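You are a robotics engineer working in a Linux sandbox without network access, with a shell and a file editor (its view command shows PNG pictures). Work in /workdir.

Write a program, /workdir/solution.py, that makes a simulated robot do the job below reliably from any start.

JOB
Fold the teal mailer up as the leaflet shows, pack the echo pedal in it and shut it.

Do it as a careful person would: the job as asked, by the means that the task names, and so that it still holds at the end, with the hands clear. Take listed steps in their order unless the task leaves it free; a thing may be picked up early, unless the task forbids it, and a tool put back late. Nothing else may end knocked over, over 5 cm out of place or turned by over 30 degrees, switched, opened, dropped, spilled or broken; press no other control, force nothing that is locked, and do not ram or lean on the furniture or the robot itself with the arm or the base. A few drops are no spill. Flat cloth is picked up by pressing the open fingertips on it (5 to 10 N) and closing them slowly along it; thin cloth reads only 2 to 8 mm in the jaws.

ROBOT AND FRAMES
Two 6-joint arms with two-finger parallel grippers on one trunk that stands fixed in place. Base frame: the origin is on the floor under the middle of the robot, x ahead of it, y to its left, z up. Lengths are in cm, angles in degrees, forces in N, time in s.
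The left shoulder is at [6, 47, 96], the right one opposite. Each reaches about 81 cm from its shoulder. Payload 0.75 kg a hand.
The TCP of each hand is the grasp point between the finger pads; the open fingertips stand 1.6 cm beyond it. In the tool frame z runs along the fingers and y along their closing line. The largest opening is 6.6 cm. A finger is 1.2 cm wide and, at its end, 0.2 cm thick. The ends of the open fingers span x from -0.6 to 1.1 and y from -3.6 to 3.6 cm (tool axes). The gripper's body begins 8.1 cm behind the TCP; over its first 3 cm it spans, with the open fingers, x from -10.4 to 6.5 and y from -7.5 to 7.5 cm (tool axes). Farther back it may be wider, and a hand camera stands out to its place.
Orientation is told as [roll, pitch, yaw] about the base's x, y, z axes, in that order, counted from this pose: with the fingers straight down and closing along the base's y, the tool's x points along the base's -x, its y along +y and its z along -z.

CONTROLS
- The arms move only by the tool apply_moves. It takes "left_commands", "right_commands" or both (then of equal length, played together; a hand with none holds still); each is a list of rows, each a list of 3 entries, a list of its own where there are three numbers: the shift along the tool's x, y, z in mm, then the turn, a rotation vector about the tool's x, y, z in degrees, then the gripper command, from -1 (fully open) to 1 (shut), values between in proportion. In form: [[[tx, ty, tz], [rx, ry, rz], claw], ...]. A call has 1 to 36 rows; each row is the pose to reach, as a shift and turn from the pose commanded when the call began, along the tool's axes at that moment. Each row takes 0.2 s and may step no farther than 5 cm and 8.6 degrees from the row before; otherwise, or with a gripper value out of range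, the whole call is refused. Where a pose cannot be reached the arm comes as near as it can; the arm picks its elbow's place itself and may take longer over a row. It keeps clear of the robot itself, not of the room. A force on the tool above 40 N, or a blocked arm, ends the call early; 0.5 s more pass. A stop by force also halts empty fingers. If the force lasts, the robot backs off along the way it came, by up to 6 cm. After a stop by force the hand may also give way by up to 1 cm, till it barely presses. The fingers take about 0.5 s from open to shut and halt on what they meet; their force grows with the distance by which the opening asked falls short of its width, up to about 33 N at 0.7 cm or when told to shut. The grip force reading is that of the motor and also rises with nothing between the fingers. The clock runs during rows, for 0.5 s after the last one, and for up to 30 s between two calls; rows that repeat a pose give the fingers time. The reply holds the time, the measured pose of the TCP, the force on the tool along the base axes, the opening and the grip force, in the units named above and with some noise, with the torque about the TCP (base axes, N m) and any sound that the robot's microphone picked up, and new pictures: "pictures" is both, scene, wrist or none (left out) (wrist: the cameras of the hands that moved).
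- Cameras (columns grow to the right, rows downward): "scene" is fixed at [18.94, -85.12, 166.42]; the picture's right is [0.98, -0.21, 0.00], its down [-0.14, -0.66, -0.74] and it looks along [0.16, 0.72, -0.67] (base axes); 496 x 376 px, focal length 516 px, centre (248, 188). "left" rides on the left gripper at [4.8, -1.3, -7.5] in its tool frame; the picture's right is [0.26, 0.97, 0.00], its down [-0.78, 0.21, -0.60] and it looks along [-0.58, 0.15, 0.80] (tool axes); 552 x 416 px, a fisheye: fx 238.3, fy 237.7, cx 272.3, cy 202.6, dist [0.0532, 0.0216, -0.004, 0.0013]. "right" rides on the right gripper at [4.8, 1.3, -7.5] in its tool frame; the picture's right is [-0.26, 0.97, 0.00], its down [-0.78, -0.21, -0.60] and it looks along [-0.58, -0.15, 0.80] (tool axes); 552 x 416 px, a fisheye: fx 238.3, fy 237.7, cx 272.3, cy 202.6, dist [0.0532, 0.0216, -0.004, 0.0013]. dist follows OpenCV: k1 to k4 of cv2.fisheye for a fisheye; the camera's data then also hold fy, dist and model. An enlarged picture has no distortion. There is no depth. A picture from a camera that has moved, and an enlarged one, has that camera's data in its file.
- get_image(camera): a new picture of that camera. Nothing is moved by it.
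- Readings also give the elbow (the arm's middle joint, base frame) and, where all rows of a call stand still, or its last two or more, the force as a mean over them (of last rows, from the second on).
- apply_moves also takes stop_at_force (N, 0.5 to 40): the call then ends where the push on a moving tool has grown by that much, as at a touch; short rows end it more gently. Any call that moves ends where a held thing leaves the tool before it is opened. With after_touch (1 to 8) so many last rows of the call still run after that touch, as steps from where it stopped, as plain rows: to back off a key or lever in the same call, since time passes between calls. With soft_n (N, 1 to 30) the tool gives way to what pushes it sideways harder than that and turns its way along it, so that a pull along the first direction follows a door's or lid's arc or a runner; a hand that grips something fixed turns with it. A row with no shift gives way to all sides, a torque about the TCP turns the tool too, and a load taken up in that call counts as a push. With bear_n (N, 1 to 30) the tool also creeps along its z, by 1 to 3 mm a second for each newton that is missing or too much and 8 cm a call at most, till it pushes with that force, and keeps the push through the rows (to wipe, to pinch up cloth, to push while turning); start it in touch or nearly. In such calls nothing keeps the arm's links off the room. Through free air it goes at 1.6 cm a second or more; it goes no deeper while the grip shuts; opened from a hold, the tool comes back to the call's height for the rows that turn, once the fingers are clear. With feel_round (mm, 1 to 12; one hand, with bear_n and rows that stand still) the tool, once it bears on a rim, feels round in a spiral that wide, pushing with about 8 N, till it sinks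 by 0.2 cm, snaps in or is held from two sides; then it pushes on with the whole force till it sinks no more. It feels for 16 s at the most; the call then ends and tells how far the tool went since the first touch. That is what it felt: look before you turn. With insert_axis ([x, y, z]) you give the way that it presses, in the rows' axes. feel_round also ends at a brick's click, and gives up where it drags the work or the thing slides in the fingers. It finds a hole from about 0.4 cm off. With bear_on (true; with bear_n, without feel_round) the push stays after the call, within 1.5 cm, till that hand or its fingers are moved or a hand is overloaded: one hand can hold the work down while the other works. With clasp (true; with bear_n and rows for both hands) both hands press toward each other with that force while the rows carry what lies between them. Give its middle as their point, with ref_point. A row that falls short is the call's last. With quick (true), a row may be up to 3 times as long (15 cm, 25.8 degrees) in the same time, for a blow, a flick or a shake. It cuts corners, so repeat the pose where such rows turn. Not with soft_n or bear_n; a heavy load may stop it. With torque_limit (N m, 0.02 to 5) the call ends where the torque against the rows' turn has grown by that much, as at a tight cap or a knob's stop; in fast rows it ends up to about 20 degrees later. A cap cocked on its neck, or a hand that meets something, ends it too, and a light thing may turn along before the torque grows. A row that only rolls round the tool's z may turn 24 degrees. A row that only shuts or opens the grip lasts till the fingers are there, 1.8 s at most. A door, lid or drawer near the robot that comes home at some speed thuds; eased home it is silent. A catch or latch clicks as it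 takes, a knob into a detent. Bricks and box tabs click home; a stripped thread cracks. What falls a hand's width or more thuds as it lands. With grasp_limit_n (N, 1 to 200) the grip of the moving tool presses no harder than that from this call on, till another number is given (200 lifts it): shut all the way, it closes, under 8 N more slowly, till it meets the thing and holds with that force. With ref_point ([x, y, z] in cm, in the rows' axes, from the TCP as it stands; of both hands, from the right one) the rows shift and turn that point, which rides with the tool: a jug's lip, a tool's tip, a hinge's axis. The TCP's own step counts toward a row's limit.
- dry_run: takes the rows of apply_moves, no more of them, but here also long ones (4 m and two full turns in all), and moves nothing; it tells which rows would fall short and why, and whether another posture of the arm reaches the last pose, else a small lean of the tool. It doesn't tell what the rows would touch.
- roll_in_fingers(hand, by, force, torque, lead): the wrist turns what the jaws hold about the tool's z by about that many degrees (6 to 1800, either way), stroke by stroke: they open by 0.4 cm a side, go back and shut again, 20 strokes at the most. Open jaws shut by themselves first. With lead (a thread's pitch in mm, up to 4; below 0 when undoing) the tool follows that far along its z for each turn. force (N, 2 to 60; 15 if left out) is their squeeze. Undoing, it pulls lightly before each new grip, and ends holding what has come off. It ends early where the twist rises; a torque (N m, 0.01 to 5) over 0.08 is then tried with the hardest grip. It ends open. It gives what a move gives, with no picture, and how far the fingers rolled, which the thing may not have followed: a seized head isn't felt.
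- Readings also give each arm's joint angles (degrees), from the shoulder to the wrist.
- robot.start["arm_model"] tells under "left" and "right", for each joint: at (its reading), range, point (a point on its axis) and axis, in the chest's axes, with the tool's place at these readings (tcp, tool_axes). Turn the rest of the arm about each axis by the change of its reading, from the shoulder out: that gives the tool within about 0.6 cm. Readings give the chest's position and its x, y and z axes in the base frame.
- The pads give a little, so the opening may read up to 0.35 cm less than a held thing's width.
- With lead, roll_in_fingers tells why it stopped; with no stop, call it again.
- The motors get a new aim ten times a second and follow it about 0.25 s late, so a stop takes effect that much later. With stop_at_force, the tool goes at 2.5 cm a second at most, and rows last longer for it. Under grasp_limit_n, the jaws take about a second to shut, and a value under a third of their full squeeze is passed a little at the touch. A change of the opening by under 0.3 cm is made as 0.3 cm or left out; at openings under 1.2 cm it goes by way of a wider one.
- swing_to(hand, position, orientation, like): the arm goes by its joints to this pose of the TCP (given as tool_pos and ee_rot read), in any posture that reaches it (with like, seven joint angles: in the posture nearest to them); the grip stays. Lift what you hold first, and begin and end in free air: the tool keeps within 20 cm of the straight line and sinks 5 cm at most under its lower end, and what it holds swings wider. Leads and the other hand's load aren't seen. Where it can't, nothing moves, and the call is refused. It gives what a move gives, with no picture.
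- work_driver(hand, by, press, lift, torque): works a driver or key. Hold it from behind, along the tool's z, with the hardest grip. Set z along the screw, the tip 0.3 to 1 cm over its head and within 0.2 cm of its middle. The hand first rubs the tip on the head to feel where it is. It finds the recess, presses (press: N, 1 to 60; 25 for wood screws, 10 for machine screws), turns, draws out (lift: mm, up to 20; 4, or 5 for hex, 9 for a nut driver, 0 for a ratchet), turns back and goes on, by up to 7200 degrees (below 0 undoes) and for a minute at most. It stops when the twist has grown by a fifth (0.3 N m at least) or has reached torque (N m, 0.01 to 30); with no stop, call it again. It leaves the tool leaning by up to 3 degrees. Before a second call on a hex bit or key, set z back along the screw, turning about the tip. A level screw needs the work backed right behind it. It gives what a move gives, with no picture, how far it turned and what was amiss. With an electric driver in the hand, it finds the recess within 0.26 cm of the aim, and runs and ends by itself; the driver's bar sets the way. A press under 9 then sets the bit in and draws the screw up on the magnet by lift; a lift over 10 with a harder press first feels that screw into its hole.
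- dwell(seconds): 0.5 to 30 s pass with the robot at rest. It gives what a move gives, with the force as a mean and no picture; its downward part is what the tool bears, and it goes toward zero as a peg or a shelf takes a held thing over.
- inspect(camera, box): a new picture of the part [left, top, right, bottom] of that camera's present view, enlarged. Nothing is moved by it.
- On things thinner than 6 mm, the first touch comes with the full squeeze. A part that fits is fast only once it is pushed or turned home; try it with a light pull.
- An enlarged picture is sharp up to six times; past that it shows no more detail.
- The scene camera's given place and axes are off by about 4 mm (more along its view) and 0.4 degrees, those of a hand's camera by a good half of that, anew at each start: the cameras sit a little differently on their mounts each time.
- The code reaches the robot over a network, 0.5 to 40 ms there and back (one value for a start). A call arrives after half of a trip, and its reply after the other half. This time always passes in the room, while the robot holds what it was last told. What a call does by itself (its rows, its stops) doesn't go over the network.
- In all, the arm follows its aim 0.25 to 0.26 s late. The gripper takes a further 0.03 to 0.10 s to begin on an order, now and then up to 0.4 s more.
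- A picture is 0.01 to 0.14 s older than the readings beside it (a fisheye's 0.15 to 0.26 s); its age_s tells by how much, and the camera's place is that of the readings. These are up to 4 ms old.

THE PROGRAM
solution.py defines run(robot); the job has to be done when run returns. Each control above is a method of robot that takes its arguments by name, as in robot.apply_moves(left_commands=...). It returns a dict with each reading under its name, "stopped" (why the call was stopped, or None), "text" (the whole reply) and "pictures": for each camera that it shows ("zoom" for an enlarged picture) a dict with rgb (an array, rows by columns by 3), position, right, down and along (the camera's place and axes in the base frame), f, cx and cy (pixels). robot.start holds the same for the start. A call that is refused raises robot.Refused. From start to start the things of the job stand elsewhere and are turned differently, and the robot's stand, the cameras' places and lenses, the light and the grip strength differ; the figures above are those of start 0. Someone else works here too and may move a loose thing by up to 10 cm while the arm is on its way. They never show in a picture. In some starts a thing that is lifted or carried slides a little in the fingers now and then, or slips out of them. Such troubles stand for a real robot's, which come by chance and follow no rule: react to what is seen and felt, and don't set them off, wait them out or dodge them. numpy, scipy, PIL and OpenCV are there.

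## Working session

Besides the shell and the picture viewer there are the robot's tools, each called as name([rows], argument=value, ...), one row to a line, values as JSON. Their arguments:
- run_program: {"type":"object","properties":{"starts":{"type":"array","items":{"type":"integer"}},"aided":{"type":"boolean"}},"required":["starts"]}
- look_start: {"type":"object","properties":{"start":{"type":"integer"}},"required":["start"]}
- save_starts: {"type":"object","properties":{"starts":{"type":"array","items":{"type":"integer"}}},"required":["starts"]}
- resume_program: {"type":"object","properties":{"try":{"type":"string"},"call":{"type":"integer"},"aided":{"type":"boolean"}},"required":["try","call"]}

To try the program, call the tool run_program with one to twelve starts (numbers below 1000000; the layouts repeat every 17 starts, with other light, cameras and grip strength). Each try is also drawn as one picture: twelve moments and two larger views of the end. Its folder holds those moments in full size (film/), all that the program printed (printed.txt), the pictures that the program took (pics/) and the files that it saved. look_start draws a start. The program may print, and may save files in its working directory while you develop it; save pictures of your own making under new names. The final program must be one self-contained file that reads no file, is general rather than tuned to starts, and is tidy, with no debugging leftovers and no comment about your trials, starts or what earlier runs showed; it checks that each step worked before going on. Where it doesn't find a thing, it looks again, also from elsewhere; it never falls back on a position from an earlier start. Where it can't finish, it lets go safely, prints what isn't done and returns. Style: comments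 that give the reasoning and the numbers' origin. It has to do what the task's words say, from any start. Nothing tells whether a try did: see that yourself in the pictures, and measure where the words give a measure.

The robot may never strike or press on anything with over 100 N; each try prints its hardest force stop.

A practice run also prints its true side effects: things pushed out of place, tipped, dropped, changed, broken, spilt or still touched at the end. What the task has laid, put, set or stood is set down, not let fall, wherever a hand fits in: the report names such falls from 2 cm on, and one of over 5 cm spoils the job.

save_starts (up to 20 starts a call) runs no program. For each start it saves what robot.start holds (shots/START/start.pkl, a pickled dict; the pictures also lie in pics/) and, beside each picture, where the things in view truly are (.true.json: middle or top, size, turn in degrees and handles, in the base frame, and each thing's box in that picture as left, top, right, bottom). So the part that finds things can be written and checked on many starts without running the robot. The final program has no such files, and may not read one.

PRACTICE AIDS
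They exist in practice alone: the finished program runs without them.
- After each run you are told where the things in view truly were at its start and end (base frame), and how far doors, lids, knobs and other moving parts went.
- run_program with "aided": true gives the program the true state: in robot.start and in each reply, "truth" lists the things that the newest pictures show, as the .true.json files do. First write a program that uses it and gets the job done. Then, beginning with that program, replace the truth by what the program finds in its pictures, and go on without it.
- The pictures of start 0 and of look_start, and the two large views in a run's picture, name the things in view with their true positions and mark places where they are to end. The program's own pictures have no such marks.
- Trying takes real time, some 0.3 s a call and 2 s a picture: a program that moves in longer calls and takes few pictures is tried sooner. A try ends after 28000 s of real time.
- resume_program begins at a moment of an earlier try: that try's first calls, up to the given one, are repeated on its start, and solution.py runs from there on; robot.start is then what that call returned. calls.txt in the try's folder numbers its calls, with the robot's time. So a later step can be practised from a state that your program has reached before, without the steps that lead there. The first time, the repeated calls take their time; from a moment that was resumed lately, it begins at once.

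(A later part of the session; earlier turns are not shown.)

```bash
cd /workdir && cat src/a_geom.py src/b_arm.py src/c_mailer.py
```

```text
import cv2
import numpy as np
from scipy.spatial.transform import Rotation

HANDS = ("left", "right")
SIDE = {"left": 1, "right": -1}
OTHER = {"left": "right", "right": "left"}
UP = np.array([0.0, 0.0, 1.0])


class GiveUp(Exception):
    """A step could not be done; the text says what is left undone."""


# ----------------------------------------------------------------------------- geometry

def rot(vector):
    """Rotation matrix of a rotation vector in degrees."""
    return cv2.Rodrigues(np.radians(np.array(vector, float)))[0]


def rotvec(matrix):
    return Rotation.from_matrix(matrix).as_rotvec(degrees=True)


def unit(vector):
    vector = np.array(vector, float)
    return vector / (np.linalg.norm(vector, axis=-1, keepdims=True) + 1e-12)


def cos(degrees):
    return np.cos(np.radians(degrees))


def sin(degrees):
    return np.sin(np.radians(degrees))


def wrap(degrees, period=360.0):
    return (degrees + period / 2) % period - period / 2


def inside(polygon, points):
    """Which of the 2-D points lie in the polygon (even-odd rule)."""
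    a, b = polygon, np.roll(polygon, -1, 0)
    x, y = points[:, :1], points[:, 1:2]
    cut = (b[:, 0] - a[:, 0]) * (y - a[:, 1]) / (b[:, 1] - a[:, 1] + 1e-12) + a[:, 0]
    return (((a[:, 1] > y) != (b[:, 1] > y)) & (x < cut)).sum(1) % 2 == 1


# ----------------------------------------------------------------------------- arms

# Link sizes (cm) as robot.start["arm_model"] gives them: the elbow stands 30 cm up and 6 cm ahead of the shoulder.
UPPER_ARM, FOREARM, WRIST_TO_TCP = np.array([6.0, 0.0, 30.0]), 30.0, 19.96
DOWN = np.diag([-1.0, 1.0, -1.0])                       # tool axes at roll = pitch = yaw = 0
FLANGE = np.array([[0.0, 0, 1], [0, 1, 0], [-1, 0, 0]])  # tool axes in the last link's frame
TIP = np.array([0.25, 0.0, 1.6])                        # midway between the fingertips, in the tool frame
MAX_OPEN = 6.6
# A joint stops short of its command by its friction, and the shoulder also sags (degrees, command against reading).
# The shoulder's share of both grows with the weight it bears (per N m).
FRICTION, FRICTION_PER_LOAD = np.array([0.14, 0.62, 0.45, 0.25, 0.25, 0.2]), np.array([0, 0.074, 0, 0, 0, 0])
SAG, SAG_PER_LOAD = np.array([0.0, 0.33, 0.18, 0.0, 0.1, 0.0]), np.array([0, 0.14, 0, 0, 0, 0])
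STIFFNESS = np.array([2.5, 4.0, 6.5, 1.25, 2.3, 0.3])    # N m per degree


class Arm:
    """One arm's kinematics. Poses are true ones (fingertip place, tool axes): the joints' offsets are added in."""

    def __init__(self, hand, reply):
        self.hand, self.side = hand, SIDE[hand]
        self.shoulder = np.round(np.array(reply["chest position"]) + reply["arm_model"][hand]["point"][1], 1)
        self.offset = np.zeros(6)   # true joint angle minus its reading
        self.mount = np.zeros(6)    # the camera's shift and turn on its mount, in tool axes
        self.read(reply)
        self.command = self.read_pose()   # the TCP pose that the robot was last told
        self.goal = self.pose() + (self.width,)
        self.push = np.zeros(3)

    def read(self, reply):
        self.tcp = np.array(reply[self.hand + "_tool_pos"], float)
        self.axes = Rotation.from_euler("xyz", reply[self.hand + "_ee_rot"], degrees=True).as_matrix() @ DOWN
        self.joints = np.delete(np.array(reply[self.hand + "_joint angles"], float), 2)
        self.width = reply[self.hand + "_gripper_width"]
        self.force = np.array(reply[self.hand + "_wrist_force"], float)

    def read_pose(self):
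        return self.tcp.copy(), self.axes.copy()

    def chain(self, q):
        """TCP, tool axes, and each joint's point and axis at the joint angles q."""
        s = self.side
        turns = [(0, 0, -s * q[0]), (0, q[1], 0), (0, q[2] - 90, 0), (-s * q[3], 0, 0), (0, q[4], 0), (-s * q[5], 0, 0)]
        local = [(0, 0, -s), (0, 1, 0), (0, 1, 0), (-s, 0, 0), (0, 1, 0), (-s, 0, 0)]
        links = {1: UPPER_ARM, 3: (FOREARM, 0, 0), 5: (WRIST_TO_TCP, 0, 0)}
        p, frame, points, axes = self.shoulder, np.eye(3), [], []
        for j in range(6):
            points.append(p)
            axes.append(frame @ local[j])
            frame = frame @ rot(turns[j])
            p = p + frame @ links.get(j, (0, 0, 0))
        return p, frame @ FLANGE, np.array(points), np.array(axes)

    def jacobian(self, q, point):
        """Shift (cm) of a point that rides with the tool, and the tool's turn, per degree of each joint."""
        _, _, points, axes = self.chain(q)
        return np.vstack([np.radians(np.cross(axes, point - points)).T, axes.T])

    def load(self, q):
        """The arm's weight about the shoulder (N m), from 0.8 kg at the elbow, 0.7 at the wrist and 0.6 in the hand."""
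        p, axes, points, joint_axes = self.chain(q)
        moment = np.array([0.8, 0.7, 0.6]) @ (np.array([points[2], points[4], p - 11 * axes[:, 2]]) - self.shoulder)
        return -0.0981 * np.cross(joint_axes[1], moment)[2]

    def solve(self, tip, axes):
        """Joint angles (elbow up) that put the fingertips there, and how far the wrist is short of full stretch."""
        wrist = tip - axes @ TIP - WRIST_TO_TCP * axes[:, 2] - self.shoulder
        upper, crank = np.linalg.norm(UPPER_ARM), np.degrees(np.arctan2(UPPER_ARM[0], UPPER_ARM[2]))
        slack = upper + FOREARM - np.linalg.norm(wrist)
        d = upper + FOREARM - max(slack, 0.2)
        heading = np.degrees(np.arctan2(wrist[1], wrist[0]))
        rise = np.degrees(np.arctan2(wrist[2], np.hypot(wrist[0], wrist[1])))
        lift = 90 - crank - rise - np.degrees(np.arccos((upper ** 2 + d ** 2 - FOREARM ** 2) / (2 * upper * d)))
        elbow = 180 + crank - np.degrees(np.arccos((upper ** 2 + FOREARM ** 2 - d ** 2) / (2 * upper * FOREARM)))
        forearm = rot((0, 0, heading)) @ rot((0, lift + elbow - 90, 0))
        a, b, c = Rotation.from_matrix(forearm.T @ axes @ FLANGE.T).as_euler("XYX", degrees=True)
        return np.array([-self.side * heading, lift, elbow, -self.side * a, b, -self.side * c]), slack

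    def correction(self, joints):
        """The rigid motion (turn, shift) that takes the tool as read to the tool as it truly is."""
        p, axes = self.chain(joints)[:2]
        true_p, true_axes = self.chain(joints + self.offset)[:2]
        turn = true_axes @ axes.T
        return turn, true_p - turn @ p

    def pose(self):
        turn, shift = self.correction(self.joints)
        return turn @ (self.tcp + self.axes @ TIP) + shift, turn @ self.axes


class Hands:
    """Plays paths of true fingertip poses on one or both arms."""

    def __init__(self, robot):
        self.robot = robot
        self.arms = {hand: Arm(hand, robot.start) for hand in HANDS}
        self.reply = robot.start

    def __getitem__(self, hand):
        return self.arms[hand]

    def take(self, reply):
        self.reply = reply
        for arm in self.arms.values():
            arm.read(reply)

    def swing(self, hand, tip, axes):
        """Go by swing_to, which also tells exactly what pose is commanded."""
        arm = self[hand]
        q = arm.solve(tip, axes)[0]
        q = q - arm.offset - SAG - SAG_PER_LOAD * arm.load(q)
        p, told = arm.chain(q)[:2]
        angles = Rotation.from_matrix(told @ DOWN).as_euler("xyz", degrees=True)
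        self.take(self.robot.swing_to(hand=hand, position=p.tolist(), orientation=angles.tolist(),
                                      like=np.insert(q, 2, 0).tolist()))
        arm.command, arm.goal, arm.push = (p, told), (tip, axes, arm.goal[2]), np.zeros(3)

    def play(self, paths, speed=12.0, turn_speed=35.0, rest=1, pictures=None, **options):
        """paths: hand -> list of (tip, axes, opening, push in N), played together. Returns False after a stop."""
        rows = self.spread(paths, 0.2 * speed, 0.2 * turn_speed)
        commands = {hand: self.commands(self[hand], rows[hand], rest) for hand in paths}
        queue = list(zip(*commands.values()))
        told = [self[hand].command for hand in paths]
        queue = within_limits(told, queue)
        for first in range(0, len(queue), 36):
            part, arguments = queue[first:first + 36], dict(options)
            for k, hand in enumerate(paths):
                p0, axes0 = self[hand].command
                arguments[hand + "_commands"] = [
                    [(10 * axes0.T @ (row[k][0] - p0)).tolist(), rotvec(axes0.T @ row[k][1]).tolist(),
                     float(np.clip(1 - 2 * row[k][2] / MAX_OPEN, -1, 1))] for row in part]
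            if pictures and first + 36 >= len(queue):
                arguments["pictures"] = pictures
            self.take(self.robot.apply_moves(**arguments))
            for k, hand in enumerate(paths):
                self[hand].command = part[-1][k][:2]
            if self.reply["stopped"]:
                # A stop leaves the measured pose as the commanded one.
                for arm in self.arms.values():
                    arm.command, arm.goal, arm.push = arm.read_pose(), arm.pose() + (arm.goal[2],), np.zeros(3)
                return False
        for hand in paths:
            self[hand].goal, self[hand].push = rows[hand][-1][:3], rows[hand][-1][3]
        return True

    def spread(self, paths, step, turn_step):
        """Fill the paths in with rows no farther apart than step (cm) and turn_step (degrees)."""
        rows = {hand: [self[hand].goal + (self[hand].push,)] for hand in paths}
        for points in zip(*paths.values()):
            legs = {hand: (rows[hand][-1], point) for hand, point in zip(paths, points)}
            count = max(max(np.linalg.norm(b[0] - a[0]) / step, np.linalg.norm(rotvec(a[1].T @ b[1])) / turn_step,
                            abs(b[2] - a[2]) / 2.5, np.linalg.norm(b[3] - a[3]) / 6, 1) for a, b in legs.values())
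            count = int(np.ceil(count - 1e-6))
            for hand, (a, b) in legs.items():
                turn = rotvec(a[1].T @ b[1])
                for f in np.arange(1, count + 1) / count:
                    rows[hand].append((a[0] + f * (b[0] - a[0]), a[1] @ rot(f * turn), a[2] + f * (b[2] - a[2]),
                                       a[3] + f * (b[3] - a[3])))
        return rows

    @staticmethod
    def commands(arm, rows, rest):
        """TCP commands for the rows: each joint is led by its friction while it moves, and by the push asked for."""
        q = np.array([arm.solve(tip, axes)[0] for tip, axes, _, _ in rows])
        give = np.array([0.573 * arm.jacobian(a, row[0])[:3].T @ row[3] / STIFFNESS for a, row in zip(q, rows)])
        load = np.array([[arm.load(a)] for a in q[1:]])
        lead = np.tanh(np.diff(q + 0.15 * give, axis=0) / 0.05) * (FRICTION + FRICTION_PER_LOAD * load)
        aims = q[1:] + give[1:] - arm.offset - SAG - SAG_PER_LOAD * load
        # The last lead is kept till the joints have arrived and then dropped, or they would creep on past the goal.
        aims = np.vstack([aims + lead] + [aims[-1] + lead[-1]] * rest + [aims[-1]])
        widths = [row[2] for row in rows[1:]] + [rows[-1][2]] * (rest + 1)
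        return [arm.chain(aim)[:2] + (width,) for aim, width in zip(aims, widths)]


def within_limits(told, queue):
    """Split any row that would step farther than a row may (5 cm, 8.6 degrees)."""
    result = []
    for row in queue:
        count = int(np.ceil(max(max(np.linalg.norm(b[0] - a[0]) / 4.9, np.linalg.norm(rotvec(a[1].T @ b[1])) / 8.5, 1)
                                for a, b in zip(told, row))))
        for f in np.arange(1, count + 1) / count:
            result.append([(a[0] + f * (b[0] - a[0]), a[1] @ rot(f * rotvec(a[1].T @ b[1])), b[2])
                           for a, b in zip(told, row)])
        told = row
    return result


# ----------------------------------------------------------------------------- the mailer

CARD = 0.3   # thickness (cm)


class Panel:
    """A stiff piece of the blank: its outline when flat, and the crease by which it hangs on its parent."""

    def __init__(self, parent, outline, pivot, axis):
        self.parent, self.outline = parent, np.array(outline, float)
        self.pivot, self.axis = np.array([*pivot, CARD / 2]), np.array([*axis, 0.0])


def cutting_pattern():
    """The blank as measured on rectified pictures, in cm: u from the base's middle toward the lid, v to the left."""
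    def mirrored(half, axis):
        other = np.array(half, float)[::-1]
        other[:, axis] *= -1
        return np.vstack([half, other])

    panels = {
        "base": Panel(None, mirrored([(-5.9, 9.83), (5.9, 9.83)], 1), (0, 0), (1, 0)),
        "front": Panel("base", mirrored([(-5.9, 9.55), (-11.38, 9.55), (-11.38, 1.0), (-10.7, 0.7), (-10.4, 0.1)], 1),
                       (-5.9, 0), (0, 1)),
        "back": Panel("base", mirrored([(5.9, 9.55), (11.39, 9.55)], 1), (5.9, 0), (0, -1)),
        "lid": Panel("back", mirrored([(11.39, 8.75), (22.9, 8.75)], 1), (11.39, 0), (0, -1)),
        "flap": Panel("lid", mirrored([(22.88, 8.27), (25.6, 8.27), (26.44, 8.1), (27.15, 7.62), (27.63, 6.9),
                                       (27.8, 6.07)], 1), (22.88, 0), (0, -1))}
    ear = np.array([(6.2, 9.49), (6.2, 14.6), (6.6, 15.0), (9.6, 15.0), (10.98, 12.5), (11.2, 9.49)])
    wing = [(11.7, 8.7), (11.8, 9.45), (12.25, 10.25), (12.95, 11.0), (13.8, 11.66), (15.05, 12.52), (16.45, 13.33),
            (20.6, 13.33), (22.2, 8.7)]
    inner = mirrored([(5.62, 16.02), (5.35, 21.33), (4.2, 21.33), (4.05, 21.6), (2.15, 21.6), (2.0, 21.33)], 0)
    for hand, s in SIDE.items():
        for name, parent, outline, crease in (
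                ("outer", "base", mirrored([(6.05, 9.83), (6.05, 15.34)], 0), 9.83),
                ("top", hand + " outer", mirrored([(5.65, 15.34), (5.62, 16.02)], 0), 15.34),
                ("inner", hand + " top", inner, 16.02),
                ("front ear", "front", ear * (-1, 1), 9.49),
                ("back ear", "back", ear, 9.49),
                ("wing", "lid", wing, 8.7)):
            panels[f"{hand} {name}"] = Panel(parent, np.array(outline) * (1, s), (0, s * crease), (s, 0))
    return panels


PANELS = cutting_pattern()
NAMES = list(PANELS)
CREASES = NAMES[1:]


def ancestors(name):
    return [] if name == "base" else [name] + ancestors(PANELS[name].parent)


def cut_edges(step=0.4):
    """Points along the cut edges of the flat blank: panel number, place, direction along and direction outward."""
    number, place, along, outward = [], [], [], []
    for k, panel in enumerate(PANELS.values()):
        for a, b in zip(panel.outline, np.roll(panel.outline, -1, 0)):
            t, count = unit(b - a), max(1, round(np.linalg.norm(b - a) / step))
            n = np.array([t[1], -t[0]])
            n = -n if inside(panel.outline, ((a + b) / 2 + 0.02 * n)[None])[0] else n
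            points = a + (np.arange(count)[:, None] + 0.5) / count * (b - a)
            creased = np.any([inside(other.outline, points + 0.08 * n) for other in PANELS.values()], 0)
            for point in points[~creased]:
                number.append(k)
                place.append([*point, CARD / 2])
                along.append([*t, 0])
                outward.append([*n, 0])
    return np.array(number), np.array(place), np.array(along), np.array(outward)


EDGE_PANEL, EDGE_PLACE, EDGE_ALONG, EDGE_OUT = cut_edges()
# MOVED_BY[panel, crease]: whether folding that crease moves that panel.
MOVED_BY = np.array([[crease in ancestors(name) for crease in CREASES] for name in NAMES])


class Mailer:
    """Where the mailer lies and how far each crease is folded (degrees, 0 flat, 90 as in the finished box)."""

    def __init__(self, place, heading, angles=None):
        self.place, self.heading = np.array(place, float), float(heading)
        self.angles = dict(angles or dict.fromkeys(CREASES, 0.0))

    def folded(self, angles):
        return Mailer(self.place, self.heading, {**self.angles, **angles})

    @property
    def axes(self):
        return rot((0, 0, self.heading))

    def world(self, point):
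        return self.place + np.asarray(point, float) @ self.axes.T

    def local(self, point):
        return (np.asarray(point, float) - self.place) @ self.axes

    def frames(self):
        """For each panel, the turn and shift that take it from the flat pattern to the base frame."""
        frames = {"base": (self.axes, self.place)}
        for name in CREASES:
            panel = PANELS[name]
            turn, shift = frames[panel.parent]
            fold = rot(panel.axis * self.angles[name])
            frames[name] = turn @ fold, shift + turn @ (panel.pivot - fold @ panel.pivot)
        return frames

    def point(self, name, flat):
        """Where a point (u, v, height over the table) of the flat panel now is."""
        turn, shift = self.frames()[name]
        return shift + turn @ np.array(flat, float)
```

```bash
cd /workdir && cat src/d_see.py src/e_job.py src/dev.py
```

```text
# ----------------------------------------------------------------------------- seeing

def sample(image, pixels):
    """The image's values at these pixels; NaN off the picture."""
    pixels = np.asarray(pixels, np.float32)
    flat = pixels.reshape(-1, 2)
    flat = np.vstack([flat, np.zeros((-len(flat) % 512 or 512, 2), np.float32)]).reshape(-1, 512, 2)
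    values = cv2.remap(image, flat, None, cv2.INTER_LINEAR, borderMode=cv2.BORDER_CONSTANT, borderValue=[np.nan] * 4)
    return values.reshape(-1, *image.shape[2:])[:pixels.size // 2].reshape(pixels.shape[:-1] + image.shape[2:])


class View:
    """A picture, and the place and axes (right, down, along) of its camera once the known errors are taken out."""

    def __init__(self, picture, arm=None, scene_error=None):
        self.lens = {key: picture.get(key) for key in ("f", "fy", "cx", "cy", "dist", "model")}
        self.told = np.array(picture["position"]), np.column_stack([picture[k] for k in ("right", "down", "along")])
        self.arm, self.scene_error = arm, scene_error
        if arm:
            self.joints, self.tool = arm.joints.copy(), arm.axes.copy()
        self.jitter = np.zeros(6)   # what is left for this picture alone: shift and turn in the base frame
        self.rgb = cv2.GaussianBlur(picture["rgb"].astype(np.float32), (0, 0), 0.7)
        self.bright = self.rgb.mean(-1)
        # Green minus red is strongly positive on the card and negative on wood, floor and pedal, in any light.
        self.teal = self.rgb[..., 1] - self.rgb[..., 0]
        self.update()

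    def update(self):
        p, axes = self.told
        if self.arm:
            turn, shift = self.arm.correction(self.joints)
            p = turn @ (p + self.tool @ self.arm.mount[:3]) + shift
            axes = turn @ rot(self.tool @ self.arm.mount[3:]) @ axes
        else:
            p, axes = p + self.scene_error[:3], rot(self.scene_error[3:]) @ axes
        self.place, self.axes = p + self.jitter[:3], rot(self.jitter[3:]) @ axes

    def project(self, points):
        x, y, z = np.moveaxis((np.asarray(points, float) - self.place) @ self.axes, -1, 0)
        lens = self.lens
        if lens["model"] == "fisheye":
            r = np.hypot(x, y) + 1e-9
            t = np.arctan2(r, z)
            scale = t * (1 + sum(k * t ** (2 * i + 2) for i, k in enumerate(lens["dist"]))) / r
            scale = np.where(t < 1.2, scale, 1e4 / r)   # the lens's circle ends at about 70 degrees
            return np.stack([lens["cx"] + lens["f"] * scale * x, lens["cy"] + lens["fy"] * scale * y], -1)
        z = np.maximum(z, 1e-3)
        return np.stack([lens["cx"] + lens["f"] * x / z, lens["cy"] + lens["f"] * y / z], -1)


def table_grid(height, step):
    xs, ys = np.arange(0, 90, step), np.arange(-60, 60, step)
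    return np.stack([*np.meshgrid(xs, ys), np.full((len(ys), len(xs)), height)], -1)


def find_blank(views, height, step=0.75):
    """Rough place of the flat blank: its outline is slid and turned over a map of the table's teal and bare spots."""
    grid = table_grid(height, step)
    votes = 0
    for view in views:
        pixels = view.project(grid)
        bright = np.nan_to_num(sample(view.bright, pixels))
        tint = np.nan_to_num(sample(view.teal, pixels)) / (bright + 15)
        votes = votes + np.where(tint > 0.25, 1.0, np.where((tint < -0.05) & (bright > 70), -1.0, 0.0))
    votes = np.clip(votes, -1, 1).astype(np.float32)
    half, best = int(30 / step), (0, None)
    for heading in range(-180, 180, 3):
        shape = np.zeros((2 * half + 1, 2 * half + 1), np.float32)
        for panel in PANELS.values():
            corners = half + panel.outline @ rot((0, 0, heading))[:2, :2].T / step
            cv2.fillPoly(shape, [np.round(16 * corners).astype(np.int32)], 1.0, shift=4)
        rim = cv2.dilate(shape, np.ones((7, 7), np.uint8)) - shape
        score = cv2.filter2D(votes, -1, shape - rim, borderType=cv2.BORDER_CONSTANT) / (shape.sum() + rim.sum())
        if score.max() > best[0]:
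            best = score.max(), Mailer(grid[np.unravel_index(score.argmax(), score.shape)], heading)
    return best[1] if best[0] > 0.35 else None


class Outline:
    """The mailer's cut edges as one view should see them."""

    def __init__(self, view, mailer):
        frames = mailer.frames()
        turns, shifts = (np.array([frames[name][k] for name in NAMES]) for k in (0, 1))
        turn = turns[EDGE_PANEL]
        middle = shifts[EDGE_PANEL] + np.einsum("nij,nj->ni", turn, EDGE_PLACE)
        along, out = (np.einsum("nij,nj->ni", turn, d) for d in (EDGE_ALONG, EDGE_OUT))
        to_camera = unit(view.place - middle)
        facing = (turn[:, :, 2] * to_camera).sum(1)
        self.points = middle + turn[:, :, 2] * (np.sign(facing) * CARD / 2)[:, None]
        self.pixels = view.project(self.points)
        across = unit(view.project(self.points + 0.05 * along) - self.pixels)[:, ::-1] * (1, -1)
        sign = np.sign(((view.project(self.points + 0.05 * out) - self.pixels) * across).sum(1))
        self.normals = across * sign[:, None]
        # Pixels that each point moves along its normal for a centimetre along x, y and z.
        self.gain = np.stack([((view.project(self.points + 0.01 * d) - self.pixels) * self.normals).sum(1) / 0.01
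                              for d in np.eye(3)], 1)
        height, width = view.teal.shape
        self.seen = (self.pixels > 3).all(1) & (self.pixels < (width - 4, height - 4)).all(1) & (abs(facing) > 0.15)
        self.seen &= ~hidden(frames, view.place, self.points)
        # The edge is an outline against the table only if nothing of the mailer lies just beyond it.
        beyond = self.points + 0.7 * unit(self.gain)
        self.against_table = ~hidden(frames, view.place, view.place + 3 * (beyond - view.place))
        pivots = np.array([frames[name][1] + frames[name][0] @ PANELS[name].pivot for name in CREASES])
        axes = np.array([frames[name][0] @ PANELS[name].axis for name in CREASES])
        swing = np.radians(np.cross(axes, self.points[:, None] - pivots)) * MOVED_BY[EDGE_PANEL][..., None]
        spin = np.radians(np.cross(UP, self.points - mailer.place))
        self.by_mailer = np.column_stack([self.gain, (self.gain * spin).sum(1), (self.gain[:, None] * swing).sum(2)])
        self.by_camera = -np.column_stack([self.gain, np.radians(np.cross(self.points - view.place, self.gain))])


def hidden(frames, eye, points):
    """Which of the points lie behind a panel, seen from the eye."""
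    result = np.zeros(len(points), bool)
    for name, (turn, shift) in frames.items():
        a, b = (eye - shift) @ turn, (points - shift) @ turn
        face = CARD if a[2] > CARD / 2 else 0.0
        f = (face - a[2]) / (b[:, 2] - a[2] + 1e-12)
        between = (f > 0) & ((1 - f) * np.linalg.norm(b - a, axis=1) > 0.1)
        if between.any():
            result[between] |= inside(PANELS[name].outline, (a + f[between, None] * (b[between] - a))[:, :2])
    return result


def match_edges(view, outline, reach):
    """For the outline's points: how many pixels outward the picture's edge lies, and which points found one."""
    index = np.flatnonzero(outline.seen & outline.against_table)
    steps = np.arange(-reach - 4, reach + 4.1, 0.5)
    pixels = outline.pixels[index, None] + steps[:, None] * outline.normals[index, None]
    teal, bright = sample(view.teal, pixels), sample(view.bright, pixels)
    tint = teal / (bright + 15)
    drop = np.nan_to_num(teal[:, 6:-10] - teal[:, 10:-6])
    fits = (tint[:, :-16] > 0.15) & (tint[:, 16:] < -0.03) & (bright[:, 16:] > 45)
    score = np.where(fits, drop, 0) * np.exp(-0.5 * (steps[8:-8] / reach) ** 2)
    best, around = score.argmax(1), np.arange(-4, 5)
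    near = np.take_along_axis(drop, np.clip(best[:, None] + around, 0, drop.shape[1] - 1), 1)
    weight = np.maximum(near - 0.5 * near[:, 4:5], 0)
    offset = steps[8:-8][best] + 0.5 * (weight * around).sum(1) / (weight.sum(1) + 1e-9)
    found = score.max(1, initial=0) > 5
    return index[found], offset[found]


# How far the calibration's parts may be off (cm and degrees), from the robot's description.
OFFSET_SPREAD = np.array([1.0, 1.0, 1.0, 2.5, 2.0, 2.5])
MOUNT_SPREAD = np.array([0.25] * 3 + [0.25] * 3)
SCENE_SPREAD = np.array([0.6] * 3 + [0.4] * 3)
JITTER_SPREAD = np.array([0.05] * 3 + [0.1] * 3)


def fit(views, mailer, spread, reaches, calibrate=False):
    """Move the mailer's model onto its edges in the views (robust Gauss-Newton). Returns it and the share that fits.

    spread: how far x, y, table height, heading and each crease may be from the given mailer.
    With calibrate, the arms' joint offsets and the cameras' errors are fitted too.
    """
    state = np.array([*mailer.place, mailer.heading, *mailer.angles.values()])
    blocks = [(state, state.copy(), np.maximum(spread, 1e-4))]
    if calibrate:
        for view in views:
            parts = ([(view.arm.offset, OFFSET_SPREAD), (view.arm.mount, MOUNT_SPREAD)] if view.arm
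                     else [(view.scene_error, SCENE_SPREAD)])
            blocks += [(value, np.zeros(6), sigma) for value, sigma in parts if not any(value is b[0] for b in blocks)]
    blocks += [(view.jitter, np.zeros(6), JITTER_SPREAD * (1 if view.arm else 0.3)) for view in views]
    starts = np.cumsum([0] + [len(block[0]) for block in blocks])
    column = {id(block[0]): slice(a, b) for block, a, b in zip(blocks, starts, starts[1:])}
    stiffness = np.concatenate([block[2] for block in blocks]) ** -2.0
    for reach in reaches:
        rows, offsets = [], []
        for view in views:
            outline = Outline(view, mailer)
            index, offset = match_edges(view, outline, reach)
            row, by_camera = np.zeros((len(index), starts[-1])), outline.by_camera[index]
            row[:, column[id(state)]], row[:, column[id(view.jitter)]] = outline.by_mailer[index], by_camera
            if calibrate and view.arm:
                row[:, column[id(view.arm.offset)]] = by_camera @ view.arm.jacobian(view.joints + view.arm.offset, view.place)
                row[:, column[id(view.arm.mount)]] = by_camera @ np.kron(np.eye(2), view.tool)
            elif calibrate:
                row[:, column[id(view.scene_error)]] = by_camera
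            rows.append(row)
            offsets.append(offset)
        rows, offsets = np.vstack(rows), np.concatenate(offsets)
        pull = stiffness * np.concatenate([mean - value for value, mean, _ in blocks])
        noise, step = max(0.7, reach / 5), np.zeros(starts[-1])
        for k in range(6):
            weight = noise ** -2 / (1 + ((offsets - rows @ step) / (noise * (3 if k < 2 else 1))) ** 2)
            information = rows.T @ (rows * weight[:, None]) + np.diag(stiffness)
            step = np.linalg.solve(information, rows.T @ (weight * offsets) + pull)
        for value, _, _ in blocks:
            value += step[column[id(value)]]
        for view in views:
            view.update()
        mailer = Mailer(state[:3], state[3], zip(CREASES, state[4:]))
    mailer.error = np.sqrt(np.diag(np.linalg.inv(information))[:len(state)])
    return mailer, int((abs(offsets - rows @ step) < 1.2).sum()), len(offsets)



# ----------------------------------------------------------------------------- the job

NO_PUSH = np.zeros(3)


def lean(hand, out=0.0, back=0.0, roll=0.0):
    """Tool axes in the mailer's frame: rolled about the fingers, then leaned outward and toward the lid."""
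    s = SIDE[hand]
    direction = np.array([np.tan(np.radians(back)), s * np.tan(np.radians(out)), 1.0])
    axis = np.cross(UP, direction)
    return rot(unit(axis) * np.degrees(np.arctan(np.linalg.norm(axis)))) @ rot((0, 0, s * roll)) @ DOWN


class Job:
    def __init__(self, robot):
        self.robot, self.hands = robot, Hands(robot)
        self.mailer = None

    def pose(self, hand, point, axes, opening=0.0, finger=0, push=NO_PUSH):
        """A path's entry, from the mailer's frame. finger: the outer (1) or inner (-1) fingertip goes to the point."""
        axes = self.mailer.axes @ axes
        tip = self.mailer.world(point) - finger * SIDE[hand] * opening / 2 * axes[:, 1]
        return tip, axes, opening, self.mailer.axes @ push

    def go(self, hand, path, **options):
        return self.hands.play({hand: path}, **options)

    def hold(self, hand, point, axes, height=5.0, force=14.0):
        """Pin the card to the table with the shut fingertips."""
        u, v = point
        at = lambda p, push=NO_PUSH: self.pose(hand, p, axes, 2.0, -np.sign(axes[2, 1]) * SIDE[hand], push)
        self.go(hand, [at((u, v, 0) - height * axes[:, 2]), at((u, v, 1.3))])
        self.go(hand, [at((u, v, CARD)), at((u, v, CARD), -force * UP)], speed=4, rest=0)

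    def back_off(self, hand, distance=5.0):
        tip, axes, opening = self.hands[hand].goal
        return tip - distance * axes[:, 2], axes, opening, NO_PUSH

    def release(self, hand, distance=5.0):
        """Straight up first: a fingertip that leaves sideways takes the card along."""
        tip, axes, opening = self.hands[hand].goal
        return [(tip, axes, opening, NO_PUSH), (tip + UP, axes, opening, NO_PUSH), (tip + UP - distance * axes[:, 2], axes, opening, NO_PUSH)]

    def drag(self, place, heading, point, out, back):
        """Slide the mailer over the table under the fingertips of both hands."""
        def both(height, push=NO_PUSH):
            return {hand: [(self.mailer.world((point[0], SIDE[hand] * point[1], height)), lean(hand, out, back), 0.0, push)]
                    for hand in HANDS}
        start = self.mailer
        self.hands.play(both(9.0))
        self.hands.play(both(1.5))
        self.hands.play(both(CARD, -4 * UP), speed=4, rest=0)
        paths = {hand: [] for hand in HANDS}
        shift, turn = np.array([*place, start.place[2]]) - start.place, heading - start.heading
        last = both(CARD)
        for f in np.linspace(0, 1, 7)[1:]:
            self.mailer = Mailer(start.place + f * shift, start.heading + f * turn, start.angles)
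            now = both(CARD)
            for hand in HANDS:
                paths[hand].append(now[hand][0][:3] + (4 * unit(now[hand][0][0] - last[hand][0][0]) - 4 * UP,))
            last = now
        self.hands.play(paths, speed=5)
        self.hands.play({hand: self.release(hand, 6) for hand in HANDS})

    def on(self, name, angle, flat):
        """Where a point of the flat panel is, in the mailer's frame, once its crease is at that angle."""
        return self.mailer.local(self.mailer.folded({name: angle}).point(name, flat))

    def prise(self, hand, name, edge, axes, to=50.0):
        """Lift a flat panel by its cut edge: a fingertip pushes on the edge and friction takes it up the arc."""
        edge, inward = np.array([*edge, 0.0]), np.cross(PANELS[name].axis, UP)
        at = lambda point: self.pose(hand, point, axes, MAX_OPEN, 1)
        self.go(hand, [at(edge - 1.0 * inward + z * UP) for z in (5.0, 1.2)])
        self.go(hand, [at(edge - 1.0 * inward - 0.1 * UP), at(edge + 0.8 * inward - 0.1 * UP)], speed=3)
        self.note("at edge")
        path = [at(self.on(name, a, edge + 1.1 * inward)) for a in np.linspace(0, to, 7)[1:]]
        self.go(hand, path, speed=3)
        self.note("up")
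        self.go(hand, [at(self.on(name, to, edge - 1.5 * inward)), at(edge - 2.0 * inward + 3 * UP)], speed=8)
        self.note("off")

    def fingertip(self, hand, finger=0):
        tip, axes = self.hands[hand].pose()
        return self.mailer.local(tip + finger * SIDE[hand] * self.hands[hand].width / 2 * axes[:, 1])

    def wait(self, seconds):
        self.hands.take(self.robot.dwell(seconds=seconds))

    def raise_back(self, to=148.0):
        hand, other = "left", "right"
        self.hold(other, (-2.0, -5.5), lean(other, 47, -10), 4)
        self.prise(hand, "left back ear", (8.0, 15.0), lean(hand, 28))

        def at(a):
            v, z = np.interp(a, (0, 10, 25), (10.3, 9.2, 7.3)), np.interp(a, (0, 25, 70), (0.3, -0.7, 0))
            axes = lean(hand, np.interp(a, (0, 40, 110, 148), (57, 66, 64, 53)), 0, -np.interp(a, (15, 100, 148), (0, 88, 100)))
            return self.pose(hand, self.on("back", a, (10.2, v, z)), axes, MAX_OPEN, 1)
        self.go(hand, [self.pose(hand, (9.3, v, z), lean(hand, 57), MAX_OPEN, 1) for v, z in ((17, 2.5), (16, 0.4))], speed=6)
        self.go(hand, [self.pose(hand, (9.3, 13, 0.3), lean(hand, 57), MAX_OPEN, 1), at(0)], speed=5)
        self.note("under")
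        for angles in ((5, 10, 17, 25), (35, 45, 55), (65, 75, 85), (95, 105, 118)):
            self.go(hand, [at(a) for a in angles], speed=4)
            self.note(f"wall {angles[-1]}")
        self.go(other, self.release(other, 12))
        self.note("free")
        self.go(hand, [at(a) for a in np.linspace(125, to, 4)], speed=4)
        self.wait(6)
        self.note("flat")
        self.go(hand, [at(a) for a in np.linspace(to, 78, 8)], speed=5)
        self.go(hand, [self.back_off(hand, 10)])
        self.note("done")

    def raise_front(self, to=148.0):
        hand, other = "left", "right"
        self.hold(other, (1.0, -5.5), lean(other, 47, 0), 4)
        self.prise(hand, "left front ear", (-8.0, 15.0), lean(hand, 28))

        def at(a):
            v, z = np.interp(a, (0, 10, 25), (10.3, 9.2, 7.0)), np.interp(a, (0, 25, 90), (0.3, -0.7, -0.5))
            axes = lean(hand, 57, np.interp(a, (20, 80, 148), (0, -15, 0)))
            return self.pose(hand, self.on("front", a, (-10.0, v, z)), axes, MAX_OPEN, 1)
        self.go(hand, [self.pose(hand, (-9.3, v, z), lean(hand, 57), MAX_OPEN, 1) for v, z in ((17, 2.5), (16, 0.4))], speed=6)
        self.go(hand, [self.pose(hand, (-9.3, 13, 0.3), lean(hand, 57), MAX_OPEN, 1), at(0)], speed=5)
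        self.note("under")
        for angles in ((5, 10, 17, 25), (35, 45, 55), (65, 75, 85), (95, 105, 118), np.linspace(125, to, 4)):
            self.go(hand, [at(a) for a in angles], speed=4)
            self.note(f"wall {angles[-1]}")
        self.wait(6)
        self.go(hand, [at(a) for a in np.linspace(to, 70, 8)], speed=5)
        self.go(hand, [self.back_off(hand, 10)])
        self.note("done")

# ---- development harness
import pickle, os, time
np.set_printoptions(precision=2, suppress=True, linewidth=200)
TN={'front':'front wall','back':'back wall','lid':'lid','flap':'tuck flap'}
for _h in HANDS:
    for _a,_b in (('outer','outer wall'),('top','wall top'),('inner','inner wall'),('front ear','front ear'),('back ear','back ear'),('wing','lid wing')): TN[_h+' '+_a]=_h+' '+_b
def short(n): return n if ' ' not in n else n[0]+'.'+{'outer':'O','top':'W','inner':'I','front ear':'fe','back ear':'be','wing':'wg'}[n.split(' ',1)[1]]
def true_mailer(truth,prior=None):
    T={t['name']:t for t in truth}; ang=dict(prior.angles) if prior else dict.fromkeys(CREASES,0.); seen=[]
    for n,k in TN.items():
        if 'teal mailer '+k in T: ang[n]=T['teal mailer '+k]['now']; seen.append(n)
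    m=Mailer([0,0,0],0,ang); A=[];B=[]
    for n in seen:
        if all(a in seen for a in ancestors(n)[1:]):
            pv=PANELS[n].pivot.copy()
            if 'ear' in n: pv[0]=8.73*(1 if 'back' in n else -1)
            if 'wing' in n: pv[0]=16.99
            A.append(m.point(n,pv)[:2]); B.append(T['teal mailer '+TN[n]]['pivot'][:2])
    if len(A)>=3:
        A=np.array(A)@[1,1j];B=np.array(B)@[1,1j]; z=((B-B.mean())*np.conj(A-A.mean())).sum(); z/=abs(z); c=B.mean()-z*A.mean()
        m=Mailer([c.real,c.imag,74],np.degrees(np.angle(z)),ang)
    elif 'teal mailer' in T: m=Mailer([*T['teal mailer']['centre'][:2],74],T['teal mailer']['yaw']+90,ang)
    elif prior: m=prior.folded(ang)
    m.seen=seen; m.tilt=T.get('teal mailer',{}).get('tilt'); return m
def mstr(m):
    seen=getattr(m,'seen',CREASES)
    return f"[{m.place[0]:.2f} {m.place[1]:.2f} h{m.heading:.1f}{' TILT%s'%m.tilt if getattr(m,'tilt',0) else ''}] "+' '.join(f"{short(n)}{a:.0f}{'' if n in seen else '?'}" for n,a in m.angles.items() if abs(a)>=.7)
class Rec:
    def __init__(s,r,n0=0): s._r=r; s.start=r.start; s.Refused=r.Refused; s.n=n0; s.log=[('start',{},s._strip(r.start))]
    def _strip(s,rep): return {k:(v if k!='pictures' else {c:{a:x for a,x in p.items() if a!='rgb'} for c,p in v.items()}) for k,v in rep.items()}
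    def __getattr__(s,n):
        f=getattr(s._r,n)
        def g(**k):
            rep=f(**k); s.n+=1; s.log.append((n,k,s._strip(rep)))
            if rep.get('stopped'): print('  STOP',s.n,rep['stopped'][:110])
            for l in rep.get('text','').split('\n'):
                if 'sound' in l or 'heard' in l or 'short' in l: print('  >>',s.n,l[:200])
            return rep
        return g
    def dump(s): pickle.dump(s.log,open('log.pkl','wb'))
CAL=[((30,18,22),(0,0,-20)),((34,16,14),(25,-8,30)),((32,14,14),(30,15,-50)),((38,16,14),(-5,10,-90)),((30,16,12),(-5,-25,-60)),((36,18,14),(40,-10,-10)),((34,18,18),(0,10,20))]
class Dev(Job):
    bias=np.zeros(3); dh=0.; tm=None
    def truth(s):
        r=s.hands.reply
        if 'sim' in r: s.tm=r['sim']
        elif r.get('truth'): s.tm=true_mailer(r['truth'],s.tm)
        return s.tm
    def snap(s,cams=('left','right')):
        if 'sim' in s.hands.reply: return s.truth()
        for c in cams:
            r=s.robot.get_image(camera=c); s.tm=true_mailer(r['truth'],s.tm)
        return s.tm
    def note(s,t,cams=('left',)):
        m=s.snap(cams); H=s.hands
        print(s.robot.n,t,mstr(m),*[f"{h[0]}{s.mailer.local(H[h].pose()[0])-s.mailer.local(H[h].goal[0])}".replace('  ',' ') +f"F{s.F(h)}".replace('  ',' ') for h in HANDS])
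    def sync(s,cams=('scene',)):
        m=s.snap(cams); s.mailer=Mailer(m.place+s.bias,m.heading+s.dh,m.angles); print(s.robot.n,'sync',mstr(m))
    def calibrate(s):
        H=s.hands; se=np.zeros(6); views=[]
        for h in HANDS: H.swing(h,np.array([30,SIDE[h]*22,98.]),lean(h,0,0,-20))
        if 'sim' in H.reply: s.mailer=s.truth(); return
        for k,(p,a) in enumerate(CAL):
            H.play({h:[(np.array([p[0],SIDE[h]*p[1],74+p[2]]),lean(h,*a),6.6,NO_PUSH)] for h in HANDS},pictures='both' if k==0 else 'wrist',rest=2)
            for h in HANDS: views.append(View(H.reply['pictures'][h],H[h]))
            if k==0: views.append(View(H.reply['pictures']['scene'],None,se))
        m=find_blank(views[:3],74.)
        m,a,b=fit(views,m,np.r_[2,2,.001,5,np.zeros(16)],(40,30,20,12,8,5,4,4),True)
        t=s.tm=true_mailer(s.robot.start['truth']); s.bias=m.place-t.place; s.dh=m.heading-t.heading; s.mailer=m; s.scene_error=se
        print('cal',a,b,s.bias,s.dh)
        for h in HANDS: H[h].goal=H[h].pose()+(6.6,)
    def save(s):
        if 'sim' in s.hands.reply: return
        r=s.robot; rep=s.hands.reply; s.robot=s.hands.robot=s.hands.reply=None
        pickle.dump(({k:v for k,v in s.__dict__.items() if k not in('hands','mailer','tm')},{h:a.__dict__ for h,a in s.hands.arms.items()},[(m.place,m.heading,m.angles) for m in (s.mailer,s.tm)]),open(f'ck{r.n}.pkl','wb'))
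        s.robot=s.hands.robot=r; s.hands.reply=rep; print('saved at call',r.n)
    def load(s,name,n):
        d,arms,ms=pickle.load(open(f'/workdir/runs/{name}/ck{n}.pkl','rb')); d.pop('robot',None); s.__dict__.update(d)
        for h in HANDS: s.hands[h].__dict__.update(arms[h])
        s.mailer,s.tm=[Mailer(*m) for m in ms]; s.robot.n=n
    def tip(s,h,finger=0):
        p,A=s.hands[h].pose(); return s.mailer.local(p+finger*SIDE[h]*s.hands[h].width/2*A[:,1])
    def F(s,h): return (s.hands[h].force@s.mailer.axes).round().astype(int)
def run(robot):
    if 'arm_model' not in robot.start: robot.start.update({k:v for k,v in pickle.load(open('/workdir/shots/7/start.pkl','rb')).items() if k=='arm_model'})
    robot=Rec(robot)
    try: steps(Dev(robot))
    finally: robot.dump()
```

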